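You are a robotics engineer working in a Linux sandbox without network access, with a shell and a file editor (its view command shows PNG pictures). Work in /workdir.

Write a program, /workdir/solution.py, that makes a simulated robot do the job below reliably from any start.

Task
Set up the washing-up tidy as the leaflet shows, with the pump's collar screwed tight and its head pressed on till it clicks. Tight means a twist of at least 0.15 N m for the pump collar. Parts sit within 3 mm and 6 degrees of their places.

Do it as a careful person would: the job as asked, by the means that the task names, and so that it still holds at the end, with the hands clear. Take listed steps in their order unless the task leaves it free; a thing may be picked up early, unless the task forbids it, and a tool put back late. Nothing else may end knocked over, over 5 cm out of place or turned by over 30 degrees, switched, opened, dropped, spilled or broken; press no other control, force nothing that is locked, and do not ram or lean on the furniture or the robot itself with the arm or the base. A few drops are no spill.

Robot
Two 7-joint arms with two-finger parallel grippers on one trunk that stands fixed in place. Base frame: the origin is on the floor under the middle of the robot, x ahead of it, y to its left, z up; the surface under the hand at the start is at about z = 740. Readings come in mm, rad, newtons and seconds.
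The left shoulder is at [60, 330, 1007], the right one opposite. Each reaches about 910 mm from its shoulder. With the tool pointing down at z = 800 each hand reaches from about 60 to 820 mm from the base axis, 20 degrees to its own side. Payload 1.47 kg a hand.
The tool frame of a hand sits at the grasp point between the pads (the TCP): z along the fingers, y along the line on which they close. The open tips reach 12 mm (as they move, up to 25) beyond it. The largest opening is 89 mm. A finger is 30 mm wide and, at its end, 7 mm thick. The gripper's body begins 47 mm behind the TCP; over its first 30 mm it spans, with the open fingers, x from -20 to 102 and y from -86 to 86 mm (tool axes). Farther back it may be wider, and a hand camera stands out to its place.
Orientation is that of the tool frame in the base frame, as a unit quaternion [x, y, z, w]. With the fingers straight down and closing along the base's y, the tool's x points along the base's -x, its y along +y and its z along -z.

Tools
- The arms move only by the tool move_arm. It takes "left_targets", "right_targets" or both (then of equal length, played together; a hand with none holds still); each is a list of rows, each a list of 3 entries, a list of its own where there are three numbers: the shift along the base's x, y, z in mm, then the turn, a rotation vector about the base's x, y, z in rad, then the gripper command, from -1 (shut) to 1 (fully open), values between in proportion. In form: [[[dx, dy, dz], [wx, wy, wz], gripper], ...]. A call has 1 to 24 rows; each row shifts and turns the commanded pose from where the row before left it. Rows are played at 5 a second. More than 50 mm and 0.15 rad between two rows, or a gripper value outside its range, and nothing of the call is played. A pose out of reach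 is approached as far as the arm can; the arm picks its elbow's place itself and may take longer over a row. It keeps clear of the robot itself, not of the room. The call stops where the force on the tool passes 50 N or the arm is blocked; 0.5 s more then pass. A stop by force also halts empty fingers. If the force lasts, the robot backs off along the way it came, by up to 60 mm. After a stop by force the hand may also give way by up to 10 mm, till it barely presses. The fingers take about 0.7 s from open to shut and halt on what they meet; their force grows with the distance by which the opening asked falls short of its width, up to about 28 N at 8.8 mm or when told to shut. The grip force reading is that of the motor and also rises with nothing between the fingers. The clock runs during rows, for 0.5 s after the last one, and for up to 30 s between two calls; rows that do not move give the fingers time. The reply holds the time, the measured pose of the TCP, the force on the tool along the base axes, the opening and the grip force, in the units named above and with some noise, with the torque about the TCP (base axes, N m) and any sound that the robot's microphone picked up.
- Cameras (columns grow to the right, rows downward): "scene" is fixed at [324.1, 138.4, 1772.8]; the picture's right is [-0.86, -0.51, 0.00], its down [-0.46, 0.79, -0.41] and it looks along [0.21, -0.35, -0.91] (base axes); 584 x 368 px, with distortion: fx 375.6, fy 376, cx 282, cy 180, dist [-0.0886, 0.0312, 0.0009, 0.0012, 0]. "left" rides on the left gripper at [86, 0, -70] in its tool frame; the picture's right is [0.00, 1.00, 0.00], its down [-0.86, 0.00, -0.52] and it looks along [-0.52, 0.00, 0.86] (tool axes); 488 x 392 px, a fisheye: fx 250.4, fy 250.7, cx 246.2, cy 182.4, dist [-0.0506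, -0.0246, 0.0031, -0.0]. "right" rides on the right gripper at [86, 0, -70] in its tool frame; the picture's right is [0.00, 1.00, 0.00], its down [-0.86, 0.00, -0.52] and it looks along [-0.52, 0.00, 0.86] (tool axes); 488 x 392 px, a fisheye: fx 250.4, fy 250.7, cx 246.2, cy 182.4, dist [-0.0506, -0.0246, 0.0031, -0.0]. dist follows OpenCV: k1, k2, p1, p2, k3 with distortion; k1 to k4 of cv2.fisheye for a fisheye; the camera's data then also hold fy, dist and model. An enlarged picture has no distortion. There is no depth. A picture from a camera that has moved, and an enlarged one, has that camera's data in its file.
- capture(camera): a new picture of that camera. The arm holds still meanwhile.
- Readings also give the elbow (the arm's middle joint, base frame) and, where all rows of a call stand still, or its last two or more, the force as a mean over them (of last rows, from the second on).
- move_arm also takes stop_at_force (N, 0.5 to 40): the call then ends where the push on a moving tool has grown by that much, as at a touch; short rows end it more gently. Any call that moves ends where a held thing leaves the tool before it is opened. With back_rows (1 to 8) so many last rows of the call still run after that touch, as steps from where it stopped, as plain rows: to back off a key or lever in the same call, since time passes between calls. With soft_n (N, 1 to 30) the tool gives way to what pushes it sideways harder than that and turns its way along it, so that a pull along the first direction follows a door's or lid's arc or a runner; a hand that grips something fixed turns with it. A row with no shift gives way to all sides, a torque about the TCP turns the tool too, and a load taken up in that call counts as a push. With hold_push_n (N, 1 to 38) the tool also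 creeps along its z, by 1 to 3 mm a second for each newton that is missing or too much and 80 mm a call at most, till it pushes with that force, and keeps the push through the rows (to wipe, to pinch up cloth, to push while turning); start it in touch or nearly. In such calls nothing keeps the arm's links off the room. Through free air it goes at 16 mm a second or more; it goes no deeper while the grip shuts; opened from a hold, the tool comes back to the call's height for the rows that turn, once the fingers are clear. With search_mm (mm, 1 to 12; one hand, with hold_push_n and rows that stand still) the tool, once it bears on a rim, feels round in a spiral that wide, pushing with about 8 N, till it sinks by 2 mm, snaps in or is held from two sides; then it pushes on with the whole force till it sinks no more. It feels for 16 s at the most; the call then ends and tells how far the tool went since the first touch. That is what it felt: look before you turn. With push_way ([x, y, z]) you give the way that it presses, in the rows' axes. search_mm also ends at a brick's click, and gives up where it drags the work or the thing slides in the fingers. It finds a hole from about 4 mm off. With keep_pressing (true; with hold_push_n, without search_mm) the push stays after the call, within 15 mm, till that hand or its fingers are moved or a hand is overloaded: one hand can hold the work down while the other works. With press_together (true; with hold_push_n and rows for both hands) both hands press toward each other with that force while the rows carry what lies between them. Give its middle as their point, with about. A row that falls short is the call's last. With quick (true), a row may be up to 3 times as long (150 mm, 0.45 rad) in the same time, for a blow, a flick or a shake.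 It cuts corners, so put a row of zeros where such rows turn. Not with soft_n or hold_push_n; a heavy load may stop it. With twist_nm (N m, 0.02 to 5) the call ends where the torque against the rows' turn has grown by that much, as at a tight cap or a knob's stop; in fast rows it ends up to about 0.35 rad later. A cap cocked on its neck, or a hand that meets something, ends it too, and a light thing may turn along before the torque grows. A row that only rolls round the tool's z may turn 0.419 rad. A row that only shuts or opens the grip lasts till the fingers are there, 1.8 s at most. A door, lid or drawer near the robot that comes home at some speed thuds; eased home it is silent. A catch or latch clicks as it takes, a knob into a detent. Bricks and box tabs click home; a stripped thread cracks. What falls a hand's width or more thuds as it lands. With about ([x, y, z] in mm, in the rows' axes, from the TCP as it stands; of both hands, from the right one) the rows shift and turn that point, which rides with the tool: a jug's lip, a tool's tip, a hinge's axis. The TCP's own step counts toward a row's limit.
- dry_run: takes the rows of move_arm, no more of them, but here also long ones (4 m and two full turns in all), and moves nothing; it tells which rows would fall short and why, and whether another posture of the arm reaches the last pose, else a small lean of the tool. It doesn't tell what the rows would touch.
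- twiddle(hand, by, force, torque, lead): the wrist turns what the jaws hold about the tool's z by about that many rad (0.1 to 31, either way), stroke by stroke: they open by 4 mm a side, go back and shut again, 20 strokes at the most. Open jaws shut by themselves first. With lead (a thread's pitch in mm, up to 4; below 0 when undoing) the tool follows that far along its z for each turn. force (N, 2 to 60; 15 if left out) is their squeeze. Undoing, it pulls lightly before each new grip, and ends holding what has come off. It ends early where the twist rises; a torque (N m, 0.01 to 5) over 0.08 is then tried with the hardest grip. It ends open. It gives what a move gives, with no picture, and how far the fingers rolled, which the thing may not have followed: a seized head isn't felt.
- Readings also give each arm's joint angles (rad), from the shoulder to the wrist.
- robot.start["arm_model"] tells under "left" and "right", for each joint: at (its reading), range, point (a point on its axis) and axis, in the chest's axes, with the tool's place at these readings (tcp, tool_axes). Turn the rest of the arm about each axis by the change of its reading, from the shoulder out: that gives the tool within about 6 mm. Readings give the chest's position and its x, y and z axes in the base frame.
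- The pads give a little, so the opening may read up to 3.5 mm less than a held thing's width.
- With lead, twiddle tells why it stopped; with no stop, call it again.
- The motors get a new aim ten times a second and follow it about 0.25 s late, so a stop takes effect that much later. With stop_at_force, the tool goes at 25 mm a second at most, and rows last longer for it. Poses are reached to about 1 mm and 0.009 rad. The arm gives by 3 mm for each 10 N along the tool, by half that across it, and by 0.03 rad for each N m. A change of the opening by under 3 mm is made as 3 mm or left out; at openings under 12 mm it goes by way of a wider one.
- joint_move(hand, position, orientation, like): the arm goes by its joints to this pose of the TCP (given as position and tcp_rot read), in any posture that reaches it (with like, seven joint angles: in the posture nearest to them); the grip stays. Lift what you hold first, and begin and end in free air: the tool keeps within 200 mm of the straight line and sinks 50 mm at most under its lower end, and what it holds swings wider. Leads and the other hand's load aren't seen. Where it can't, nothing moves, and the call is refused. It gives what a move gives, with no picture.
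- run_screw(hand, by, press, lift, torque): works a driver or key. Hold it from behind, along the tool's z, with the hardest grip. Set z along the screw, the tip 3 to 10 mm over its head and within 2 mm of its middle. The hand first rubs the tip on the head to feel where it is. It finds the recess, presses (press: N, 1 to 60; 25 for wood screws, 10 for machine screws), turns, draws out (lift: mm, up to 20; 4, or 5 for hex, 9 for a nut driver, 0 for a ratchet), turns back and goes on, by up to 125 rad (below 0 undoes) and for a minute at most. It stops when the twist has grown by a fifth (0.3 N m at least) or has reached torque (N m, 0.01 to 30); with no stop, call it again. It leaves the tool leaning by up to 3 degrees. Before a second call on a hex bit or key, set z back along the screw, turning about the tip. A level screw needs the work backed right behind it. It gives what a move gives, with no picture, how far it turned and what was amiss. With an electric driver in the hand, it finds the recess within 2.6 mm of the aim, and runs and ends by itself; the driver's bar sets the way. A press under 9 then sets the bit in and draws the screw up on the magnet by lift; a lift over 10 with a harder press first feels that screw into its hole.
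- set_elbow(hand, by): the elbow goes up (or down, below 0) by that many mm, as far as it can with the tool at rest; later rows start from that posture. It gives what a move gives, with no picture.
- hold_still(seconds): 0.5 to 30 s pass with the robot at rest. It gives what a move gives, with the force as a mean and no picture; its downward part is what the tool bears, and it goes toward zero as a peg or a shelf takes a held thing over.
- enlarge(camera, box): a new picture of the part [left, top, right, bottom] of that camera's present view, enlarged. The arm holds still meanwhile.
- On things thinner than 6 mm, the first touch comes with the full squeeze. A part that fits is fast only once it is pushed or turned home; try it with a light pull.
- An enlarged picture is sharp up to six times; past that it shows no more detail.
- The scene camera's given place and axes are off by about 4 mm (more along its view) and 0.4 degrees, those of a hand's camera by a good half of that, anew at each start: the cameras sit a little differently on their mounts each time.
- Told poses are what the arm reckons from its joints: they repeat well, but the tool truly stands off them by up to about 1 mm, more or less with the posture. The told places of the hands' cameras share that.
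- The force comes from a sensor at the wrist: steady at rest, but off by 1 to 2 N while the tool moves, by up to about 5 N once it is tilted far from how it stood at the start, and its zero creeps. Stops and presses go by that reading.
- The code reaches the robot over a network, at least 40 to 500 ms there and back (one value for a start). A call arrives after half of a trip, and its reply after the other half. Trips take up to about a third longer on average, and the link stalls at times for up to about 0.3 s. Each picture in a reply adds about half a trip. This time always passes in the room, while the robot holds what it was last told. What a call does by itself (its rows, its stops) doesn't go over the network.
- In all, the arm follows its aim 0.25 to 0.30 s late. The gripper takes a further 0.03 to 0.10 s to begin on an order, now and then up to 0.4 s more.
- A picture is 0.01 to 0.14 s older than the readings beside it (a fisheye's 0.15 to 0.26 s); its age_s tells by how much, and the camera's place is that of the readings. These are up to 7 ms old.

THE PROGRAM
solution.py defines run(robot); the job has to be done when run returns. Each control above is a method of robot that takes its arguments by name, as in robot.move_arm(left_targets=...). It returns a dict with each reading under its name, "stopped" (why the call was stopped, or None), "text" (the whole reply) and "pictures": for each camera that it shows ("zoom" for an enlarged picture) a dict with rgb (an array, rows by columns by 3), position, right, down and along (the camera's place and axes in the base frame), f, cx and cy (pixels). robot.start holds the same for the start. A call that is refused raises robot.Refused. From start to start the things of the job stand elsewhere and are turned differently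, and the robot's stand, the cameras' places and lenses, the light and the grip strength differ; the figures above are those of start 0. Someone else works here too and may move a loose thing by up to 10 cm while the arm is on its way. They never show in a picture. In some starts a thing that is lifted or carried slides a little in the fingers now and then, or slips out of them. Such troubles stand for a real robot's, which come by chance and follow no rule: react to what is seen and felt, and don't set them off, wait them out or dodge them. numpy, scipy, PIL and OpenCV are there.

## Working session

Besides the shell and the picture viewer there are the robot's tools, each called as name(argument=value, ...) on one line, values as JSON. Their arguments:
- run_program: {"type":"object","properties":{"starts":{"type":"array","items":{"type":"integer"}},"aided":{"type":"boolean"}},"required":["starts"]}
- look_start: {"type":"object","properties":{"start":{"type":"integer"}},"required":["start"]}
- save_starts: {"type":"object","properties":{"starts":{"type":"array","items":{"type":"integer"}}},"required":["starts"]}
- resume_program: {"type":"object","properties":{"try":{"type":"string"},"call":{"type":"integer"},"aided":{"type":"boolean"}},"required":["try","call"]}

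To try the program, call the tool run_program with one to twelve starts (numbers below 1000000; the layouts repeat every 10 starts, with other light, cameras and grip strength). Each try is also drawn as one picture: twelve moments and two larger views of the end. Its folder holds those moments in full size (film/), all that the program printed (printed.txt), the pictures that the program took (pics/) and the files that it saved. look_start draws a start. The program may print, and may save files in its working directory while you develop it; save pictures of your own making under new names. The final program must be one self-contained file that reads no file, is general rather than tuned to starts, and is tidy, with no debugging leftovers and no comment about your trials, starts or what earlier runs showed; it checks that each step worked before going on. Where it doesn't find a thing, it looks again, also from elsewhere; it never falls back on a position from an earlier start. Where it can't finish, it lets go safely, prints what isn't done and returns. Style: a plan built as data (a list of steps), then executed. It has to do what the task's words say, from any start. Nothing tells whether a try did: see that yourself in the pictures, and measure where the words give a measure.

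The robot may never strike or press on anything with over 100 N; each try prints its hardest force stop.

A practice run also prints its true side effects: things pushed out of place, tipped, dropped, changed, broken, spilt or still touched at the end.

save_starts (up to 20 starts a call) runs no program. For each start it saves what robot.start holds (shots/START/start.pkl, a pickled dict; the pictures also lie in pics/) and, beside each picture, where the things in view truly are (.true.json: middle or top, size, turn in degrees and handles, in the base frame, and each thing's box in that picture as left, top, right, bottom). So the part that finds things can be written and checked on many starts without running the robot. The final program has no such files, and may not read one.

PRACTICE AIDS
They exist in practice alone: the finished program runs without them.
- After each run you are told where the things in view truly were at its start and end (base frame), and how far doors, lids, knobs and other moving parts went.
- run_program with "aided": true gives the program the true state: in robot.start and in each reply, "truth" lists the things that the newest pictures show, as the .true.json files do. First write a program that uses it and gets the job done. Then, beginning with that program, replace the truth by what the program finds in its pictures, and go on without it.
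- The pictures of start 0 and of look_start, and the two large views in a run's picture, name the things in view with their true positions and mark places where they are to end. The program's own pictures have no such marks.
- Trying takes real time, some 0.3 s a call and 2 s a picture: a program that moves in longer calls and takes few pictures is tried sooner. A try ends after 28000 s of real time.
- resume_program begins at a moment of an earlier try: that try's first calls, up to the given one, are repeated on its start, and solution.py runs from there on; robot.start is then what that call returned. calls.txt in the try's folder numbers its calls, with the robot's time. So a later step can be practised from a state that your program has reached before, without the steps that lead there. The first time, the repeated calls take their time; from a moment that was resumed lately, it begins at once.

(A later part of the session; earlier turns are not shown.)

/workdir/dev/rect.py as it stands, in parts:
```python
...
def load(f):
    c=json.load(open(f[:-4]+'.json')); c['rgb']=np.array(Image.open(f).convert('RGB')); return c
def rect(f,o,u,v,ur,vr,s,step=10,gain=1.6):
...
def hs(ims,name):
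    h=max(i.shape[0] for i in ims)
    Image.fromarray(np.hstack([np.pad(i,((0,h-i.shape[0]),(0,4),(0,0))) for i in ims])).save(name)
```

View /workdir/pics/m.png

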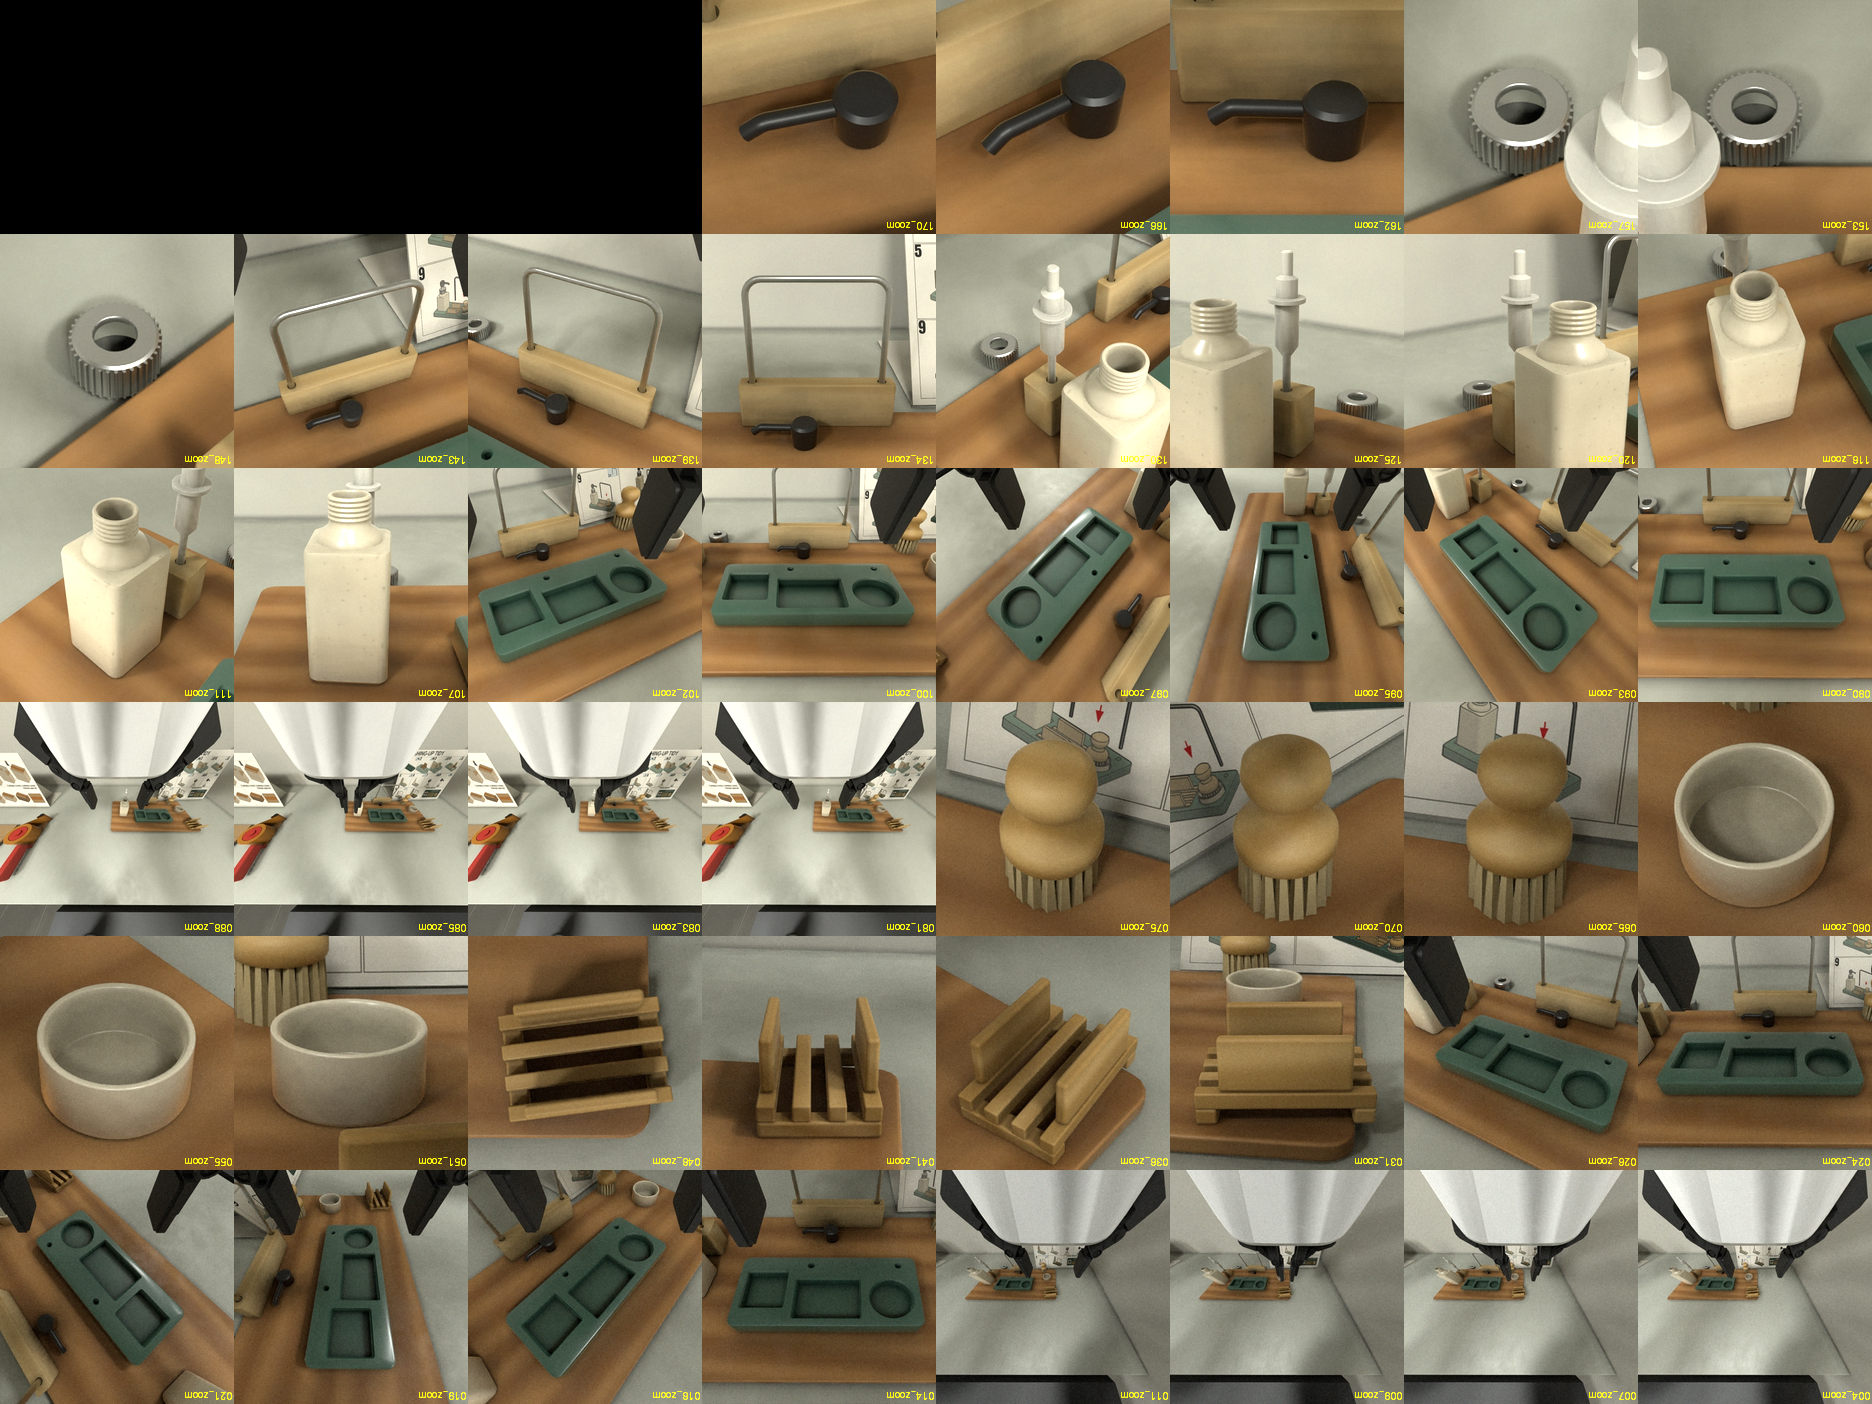

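```bash
cd /workdir; grep -v "times; it has" runs/008_start1/printed.txt | head -48 | cut -c1-150
cat > t3.py <<'EOF'
import sys; sys.path.insert(0,'dev')
from rect import *
P='runs/008_start1/pics/%03d_zoom.png'
def side(n,o,ur,vr,s,step=5):
    c=load(P%n); d=np.array(o,float)-c['position']; d[2]=0; d/=np.linalg.norm(d)
    return rect(P%n,o,[d[1],-d[0],0],[0,0,1],ur,vr,s,step,gain=1.1)
hs([side(107,[585,205,750],(-35,35),(80,130),9),side(125,[651,195,754],(-20,20),(35,145),7),side(162,[672,11.5,750],(-50,20),(-10,32),9)],'pics/m.png')
hs([rect(P%90,[561,10,774],[0,-1,0],[1,0,0],(-125,125),(-60,60),6,10)],'pics/m2.png')
EOF
python3 t3.py
```

```text
goto left [ 400  400 1050] err [-0.7 -0.7 -1.3] 0.3 [0.555, -0.565, -0.585, 2.227, -0.302, 1.408, -3.047] []
goto right [492.3 -20.  961. ] err [ 0.1 -0.8  1. ] 0.0 [0.829, 0.215, -0.229, 1.796, 0.052, 1.138, -2.559] []
goto right [530.1  16.9 926.7] err [ 0.5 -1.1  0.1] 0.4 [0.904, 0.436, -0.332, 1.602, 0.154, 1.131, -1.728] []
goto right [561.   29.5 905.8] err [-1.   1.7 -1.1] 0.4 [0.976, 0.644, -0.457, 1.375, 0.206, 1.229, -1.058] []
goto right [569.8  -9.5 914.1] err [0.1 0.4 0.7] 0.3 [1.021, 0.429, -0.553, 1.74, 0.361, 0.897, -0.552] []
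goto right [432.4 -20.  926.2] err [ 0.7 -0.4  1. ] 0.5 [1.126, -0.059, -0.358, 2.311, -0.422, 0.667, -2.077] []
goto right [482.1 -56.8 931.1] err [-0.   0.2 -0. ] 0.1 [1.04, 0.04, -0.461, 2.157, -0.009, 0.78, -2.991] []
goto right [482.1 -56.6 980. ] err [-0.6  0.1 -0.5] 0.2 [1.035, -0.021, -0.447, 2.075, -0.044, 0.918, -2.967] []
STOP stopped in row 6 (right hand): the arm was blocked; the commanded pose is now the measured one
goto right [ 365.9 -250.5  980. ] err [ 7.5 14.  -1.6] 2.1 [0.67, -1.025, -0.351, 2.939, -0.707, 0.716, -2.466] []
goto right [ 365.9 -250.5  868.5] err [ 0.8 -0.3  0.5] 0.4 [0.257, -0.639, -0.297, 3.117, -1.175, 0.091, -2.152] []
STOP stopped in row 3 (right hand): the arm was blocked (forearm on something outside); the commanded pose is now the measured one
goto right [ 366.7 -250.8  980. ] err [  0.   -0.5 -18.5] 0.1 [0.616, -1.089, -0.394, 3.016, -0.768, 0.684, -2.454] []
goto right [ 436.7 -169.1  980. ] err [0.4 0.1 0. ] 0.3 [0.628, -0.243, -0.087, 2.283, -0.323, 1.082, -1.578] []
goto right [ 436.7 -169.1  906.1] err [-0.2 -0.4  0.4] 0.2 [0.611, -0.152, -0.091, 2.416, -0.367, 0.862, -1.513] []
goto right [ 436.5 -169.5  980. ] err [-0.1 -0.5 -0.3] 0.3 [0.618, -0.251, -0.079, 2.292, -0.321, 1.073, -1.581] []
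goto right [ 476.5 -108.9  980. ] err [-0.   0.2  0. ] 0.3 [0.682, 0.251, 0.058, 1.733, -0.497, 1.548, -0.833] []
goto right [ 476.5 -108.9  868.5] err [ 0.3 -0.3  0.2] 0.4 [0.665, 0.38, 0.058, 1.873, -0.532, 1.311, -0.714] []
goto right [ 476.8 -109.2  980. ] err [-0.5 -0.1 -0.1] 0.5 [0.667, 0.251, 0.075, 1.731, -0.499, 1.55, -0.84] []
goto right [ 516.1 -235.   980. ] err [0.6 0.4 0. ] 0.4 [0.178, 0.346, -0.016, 1.532, 0.077, 1.689, -2.988] []
goto right [ 516.1 -235.   899.9] err [-0.1 -0.2 -0. ] 0.3 [0.22, 0.405, -0.061, 1.679, 0.089, 1.494, -3.007] []
goto right [ 516.  -235.2  980. ] err [ 0.4  0.  -0.6] 0.2 [0.206, 0.351, -0.049, 1.527, 0.082, 1.696, -2.99] []
goto right [ 452.4 -205.   980. ] err [ 0.1 -0.4  1.8] 0.5 [0.19, -0.555, 0.162, 2.74, -0.286, 0.391, -2.553] []
goto right [ 452.4 -205.   876.8] err [-0.   0.8 -0.9] 0.4 [-0.41, -0.321, 0.679, 2.836, -0.668, -0.04, -2.155] []
goto right [ 452.4 -204.2  980. ] err [-0.3 -0.5 -0.4] 0.1 [0.232, -0.55, 0.12, 2.742, -0.372, 0.391, -2.48] []
goto right [ 550.1 -149.7  980. ] err [-0.1  0.3  0.3] 0.4 [0.133, 0.094, 0.325, 1.936, -0.314, 1.038, -1.84] []
goto right [ 550.1 -149.7  898.1] err [0.4 0.3 0.6] 0.4 [0.136, 0.188, 0.307, 2.059, -0.401, 0.829, -1.752] []
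goto right [ 550.5 -149.4  980. ] err [ 0.3 -0.7 -0.9] 0.2 [0.127, 0.091, 0.325, 1.943, -0.311, 1.025, -1.852] []
goto right [ 558.5 -225.9  980. ] err [ 0.1 -0.5  0.8] 0.3 [-1.091, 0.885, 1.73, 1.888, -0.916, 1.408, -2.658] []
goto right [ 558.5 -225.9  911. ] err [-1.1  1.4 -0.8] 0.1 [-1.077, 0.932, 1.607, 2.0, -1.012, 1.271, -2.611] []
goto right [ 557.4 -224.5  980. ] err [ 1.  -0.2  1.1] 0.2 [-1.091, 0.885, 1.73, 1.888, -0.916, 1.407, -2.656] []
STOP stopped in row 4 (right hand): the arm was blocked; the commanded pose is now the measured one
goto right [ 534.4 -176.   980. ] err [ 13.6 -28.1   0. ] 21.3 [-1.237, 0.841, 1.829, 2.115, -1.051, 1.183, -2.381] []
STOP stopped in row 2 (right hand): the arm was blocked; the commanded pose is now the measured one
goto right [ 534.4 -176.   899.8] err [ 11.8 -21.7  74.2] 19.5 [-1.269, 0.771, 1.819, 2.159, -1.037, 1.091, -2.358] []
goto right [ 546.2 -197.7  980. ] err [-0.2  0.   0.4] 0.1 [-1.274, 0.773, 1.833, 2.15, -1.026, 1.105, -2.365] []
goto right [ 632.1 -120.7  980. ] err [-0.   1.  -0.7] 0.4 [-0.386, 0.684, 1.169, 1.496, -0.901, 1.377, -1.576] []
goto right [ 632.1 -120.7  921.1] err [ 0.2 -1.4 -0.5] 0.2 [-0.403, 0.738, 1.134, 1.602, -0.972, 1.265, -1.497] []
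goto right [ 632.3 -122.1  980. ] err [-0.7  0.3 -0.2] 0.2 [-0.396, 0.674, 1.171, 1.51, -0.894, 1.365, -1.569] []
goto right [ 640.5 -196.9  980. ] err [0.2 1.6 0.6] 0.5 [-0.712, 0.843, 1.415, 1.52, -0.869, 1.401, -2.763] []
goto right [ 640.5 -196.9  934. ] err [ 0.1 -2.4 -0.1] 0.3 [-0.726, 0.904, 1.384, 1.592, -0.929, 1.333, -2.74] []
goto right [ 640.6 -199.3 1000. ] err [-0.2  0.7  0. ] 0.1 [-0.698, 0.831, 1.428, 1.466, -0.848, 1.456, -2.791] []
STOP stopped in row 5 (right hand): the arm was blocked (forearm on something outside); the commanded pose is now the measured one
goto right [ 400 -380 1050] err [123.3  99.5 -22.7] 11.7 [-1.375, 0.75, 1.881, 1.932, -0.735, 1.45, -2.669] []
goto left [492.3  40.  961. ] err [1.3 0.6 1.3] 0.0 [0.836, 0.182, -0.267, 1.84, 0.052, 1.127, -2.59] []
goto left [530.1   3.1 926.7] err [-0.6  0.2 -0.3] 0.3 [0.871, 0.387, -0.312, 1.672, 0.136, 1.1, -1.752] []
goto left [561.   -9.5 905.8] err [-0.9 -1.  -0.7] 0.4 [0.951, 0.599, -0.443, 1.442, 0.18, 1.208, -1.068] []
goto left [569.8  29.5 914.1] err [0.1 0.6 0.7] 0.3 [1.023, 0.394, -0.579, 1.798, 0.361, 0.873, -0.586] []
```

View /workdir/pics/m.png

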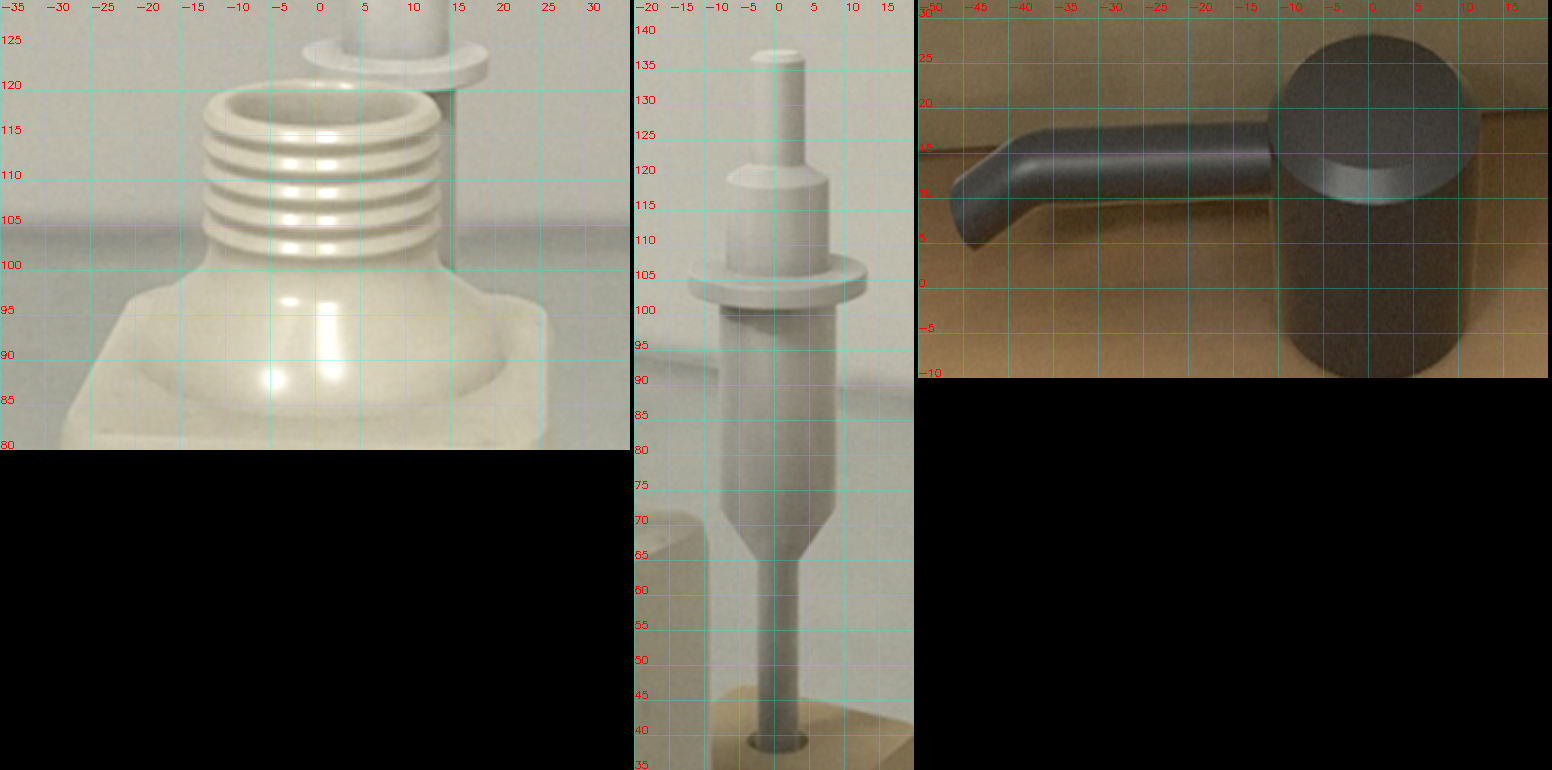

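View /workdir/pics/m2.png

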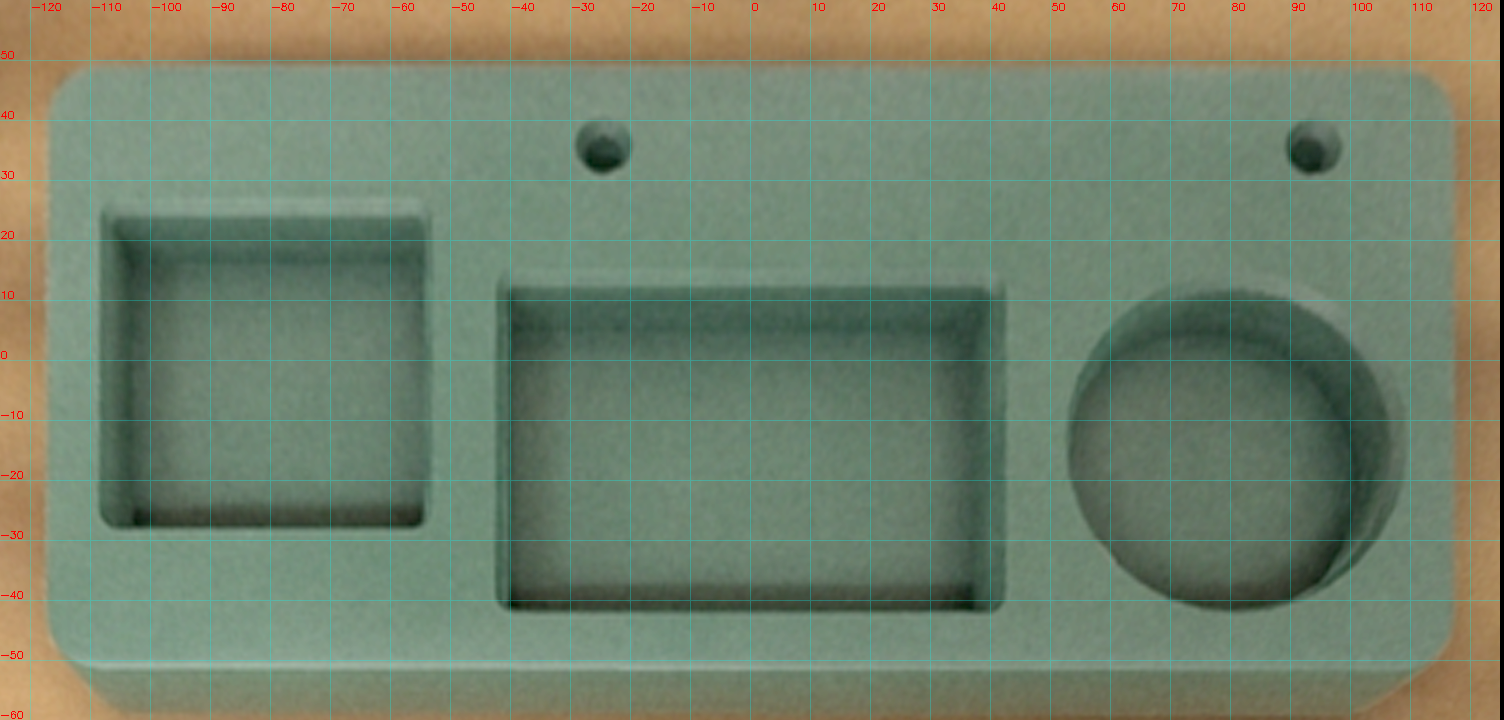

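```bash
cd /workdir; mkdir -p src
cat > t2.py <<'EOF'
import pickle, numpy as np
from scipy.spatial.transform import Rotation as Rot
for s in range(0,20,2):
    st=pickle.load(open(f'shots/{s}/start.pkl','rb'))
    for h in ('left','right'):
        c=st['pictures'][h]; R=np.array(st['arm_model'][h]['tool_axes']).T; p=np.array(st[h+'_position'])
        print(s,h,np.round(R.T@(c['position']-p),1),np.round(R.T@c['along'],4),np.round(R.T@c['right'],4),c['f'],c['cx'],c['cy'],st[h+'_joint angles'],st[h+'_elbow'])
EOF
python3 t2.py
cat > t3.py <<'EOF'
import sys; sys.path.insert(0,'dev')
from rect import *
P='runs/008_start1/pics/%03d_zoom.png'
a=np.radians(97); X=np.array([np.cos(a),np.sin(a),0]); Y=np.array([-np.sin(a),np.cos(a),0]); o=np.array([492,-235,750.])
f='runs/006_start2/pics/010_zoom.png'
t=np.radians(50); ax=np.array([np.sin(t)*np.cos(.15),np.sin(t)*np.sin(.15),np.cos(t)]); c=load(f); oo=np.array([768,-261,779.]); u=np.cross(ax,oo-c['position']); u/=np.linalg.norm(u)
hs([rect(P%31,o+27*Y,-X,[0,0,1],(-48,48),(-5,48),6,5,1.3),rect(P%41,o+41*X,Y,[0,0,1],(-35,35),(-5,48),6,5,1.3),rect(f,oo-36*ax,u,ax,(-28,28),(-8,80),7,5,1.2)],'pics/m.png')
EOF
python3 t3.py
```

```text
0 left [ 85.7   0.1 -70.2] [-5.164e-01  5.000e-04  8.563e-01] [0.001 1.    0.   ] 250.4 246.2 182.4 [1.052, -0.346, -0.365, 1.972, -0.122, 1.496, -2.423] [50.2, 385.9, 1299.1]
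0 right [ 85.   -0.1 -70.1] [-0.5165  0.0009  0.8563] [ 1.3e-03  1.0e+00 -2.0e-04] 250.4 246.2 182.4 [1.344, -0.672, -0.721, 2.021, -0.424, 1.649, -2.433] [60.2, -486.1, 1260.9]
2 left [ 85.8   0.3 -70.1] [-0.5178 -0.0015  0.8555] [-4.0e-04  1.0e+00  1.4e-03] 250.4 246.2 182.4 [0.567, -0.143, 0.133, 1.819, 0.019, 1.464, -2.443] [64.0, 319.1, 1304.0]
2 right [ 85.1   0.6 -70.3] [-0.518  -0.0014  0.8555] [-5.0e-04  1.0e+00  1.3e-03] 250.4 246.2 182.4 [-1.134, -0.686, 0.867, 2.196, 0.506, 1.454, 2.677] [29.0, -169.0, 1255.0]
4 left [ 85.3  -0.7 -70.3] [-0.5163 -0.002   0.8565] [6.0e-04 1.0e+00 2.7e-03] 250.4 246.2 182.4 [0.67, -0.312, -0.25, 2.019, -0.077, 1.426, -2.698] [34.9, 365.9, 1301.0]
4 right [ 86.8  -0.3 -70.2] [-0.5163 -0.0022  0.8565] [3.0e-04 1.0e+00 2.8e-03] 250.4 246.2 182.4 [1.037, -0.426, -0.372, 2.072, -0.15, 1.468, -2.431] [38.0, -405.1, 1293.9]
6 left [ 85.6   0.3 -70. ] [-0.5173  0.0016  0.8559] [ 0.001   1.     -0.0014] 250.4 246.2 182.4 [1.461, -0.833, -0.745, 2.053, -0.534, 1.738, -2.337] [74.0, 523.9, 1232.8]
6 right [ 85.1   0.1 -70.4] [-0.5172  0.0015  0.8558] [ 8.0e-04  1.0e+00 -1.3e-03] 250.4 246.2 182.4 [0.627, -0.113, -0.113, 2.03, -0.016, 1.222, -2.625] [79.0, -324.1, 1304.1]
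8 left [ 85.5  -0.1 -70.1] [-5.172e-01  4.000e-04  8.559e-01] [-6.e-04  1.e+00 -8.e-04] 250.4 246.2 182.4 [0.01, 0.154, -0.586, 1.731, 0.089, 1.283, 2.546] [148.0, 358.0, 1289.9]
8 right [ 85.6  -0.9 -70.3] [-5.175e-01  3.000e-04  8.557e-01] [-8.e-04  1.e+00 -8.e-04] 250.4 246.2 182.4 [1.316, -0.705, -0.777, 2.232, -0.475, 1.466, -2.414] [54.9, -495.1, 1254.2]
10 left [ 86.3   0.2 -70.1] [-0.5161 -0.0011  0.8565] [-5.e-04  1.e+00  1.e-03] 250.4 246.2 182.4 [-1.33, -0.351, 0.651, 2.011, 0.211, 1.417, 2.402] [76.1, 263.0, 1297.0]
10 right [ 86.4   0.3 -70.7] [-0.5161 -0.001   0.8565] [-6.e-04  1.e+00  9.e-04] 250.4 246.2 182.4 [1.372, -0.609, -0.754, 2.018, -0.403, 1.592, -2.435] [68.0, -470.9, 1269.3]
12 left [ 85.7   0.2 -70.2] [-5.176e-01 -6.000e-04  8.556e-01] [-1.e-03  1.e+00  1.e-04] 250.4 246.2 182.4 [0.504, -0.012, 0.072, 1.925, 0.002, 1.229, -2.567] [100.9, 303.0, 1300.8]
12 right [ 86.5   0.4 -70.4] [-5.177e-01 -6.000e-04  8.555e-01] [-9.e-04  1.e+00  1.e-04] 250.4 246.2 182.4 [1.272, -0.766, -0.73, 2.218, -0.48, 1.548, -2.426] [41.9, -508.0, 1245.1]
14 left [ 85.8   0.2 -70.4] [-5.171e-01  4.000e-04  8.559e-01] [ 2.e-04  1.e+00 -3.e-04] 250.4 246.2 182.4 [1.295, -0.524, -0.787, 2.225, -0.374, 1.319, -2.464] [65.1, 449.9, 1279.0]
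14 right [ 85.4   0.7 -70.1] [-5.174e-01  4.000e-04  8.558e-01] [ 5.e-04  1.e+00 -1.e-04] 250.4 246.2 182.4 [1.358, -0.641, -0.803, 2.194, -0.449, 1.44, -2.412] [66.2, -479.9, 1264.0]
16 left [ 85.7  -0.2 -70.3] [-0.5173 -0.0011  0.8558] [-1.1e-03  1.0e+00  6.0e-04] 250.4 246.2 182.4 [1.424, -0.824, -0.787, 2.176, -0.548, 1.607, -2.339] [69.0, 523.1, 1232.9]
16 right [ 86.1  -0.5 -70.5] [-0.5176 -0.0014  0.8557] [-1.4e-03  1.0e+00  8.0e-04] 250.4 246.2 182.4 [0.806, -0.15, -0.297, 2.023, -0.045, 1.262, -2.616] [74.9, -336.0, 1304.0]
18 left [ 85.4  -0.3 -70.1] [-5.187e-01 -3.000e-04  8.550e-01] [-3.e-04  1.e+00  3.e-04] 250.4 246.2 182.4 [0.883, -0.295, -0.216, 1.993, -0.063, 1.436, -2.456] [46.1, 364.9, 1301.8]
18 right [ 85.8  -0.6 -70.5] [-0.5185 -0.001   0.855 ] [-5.e-04  1.e+00  7.e-04] 250.4 246.2 182.4 [1.243, -0.812, -0.698, 2.218, -0.485, 1.599, -2.436] [32.9, -516.0, 1238.0]
```

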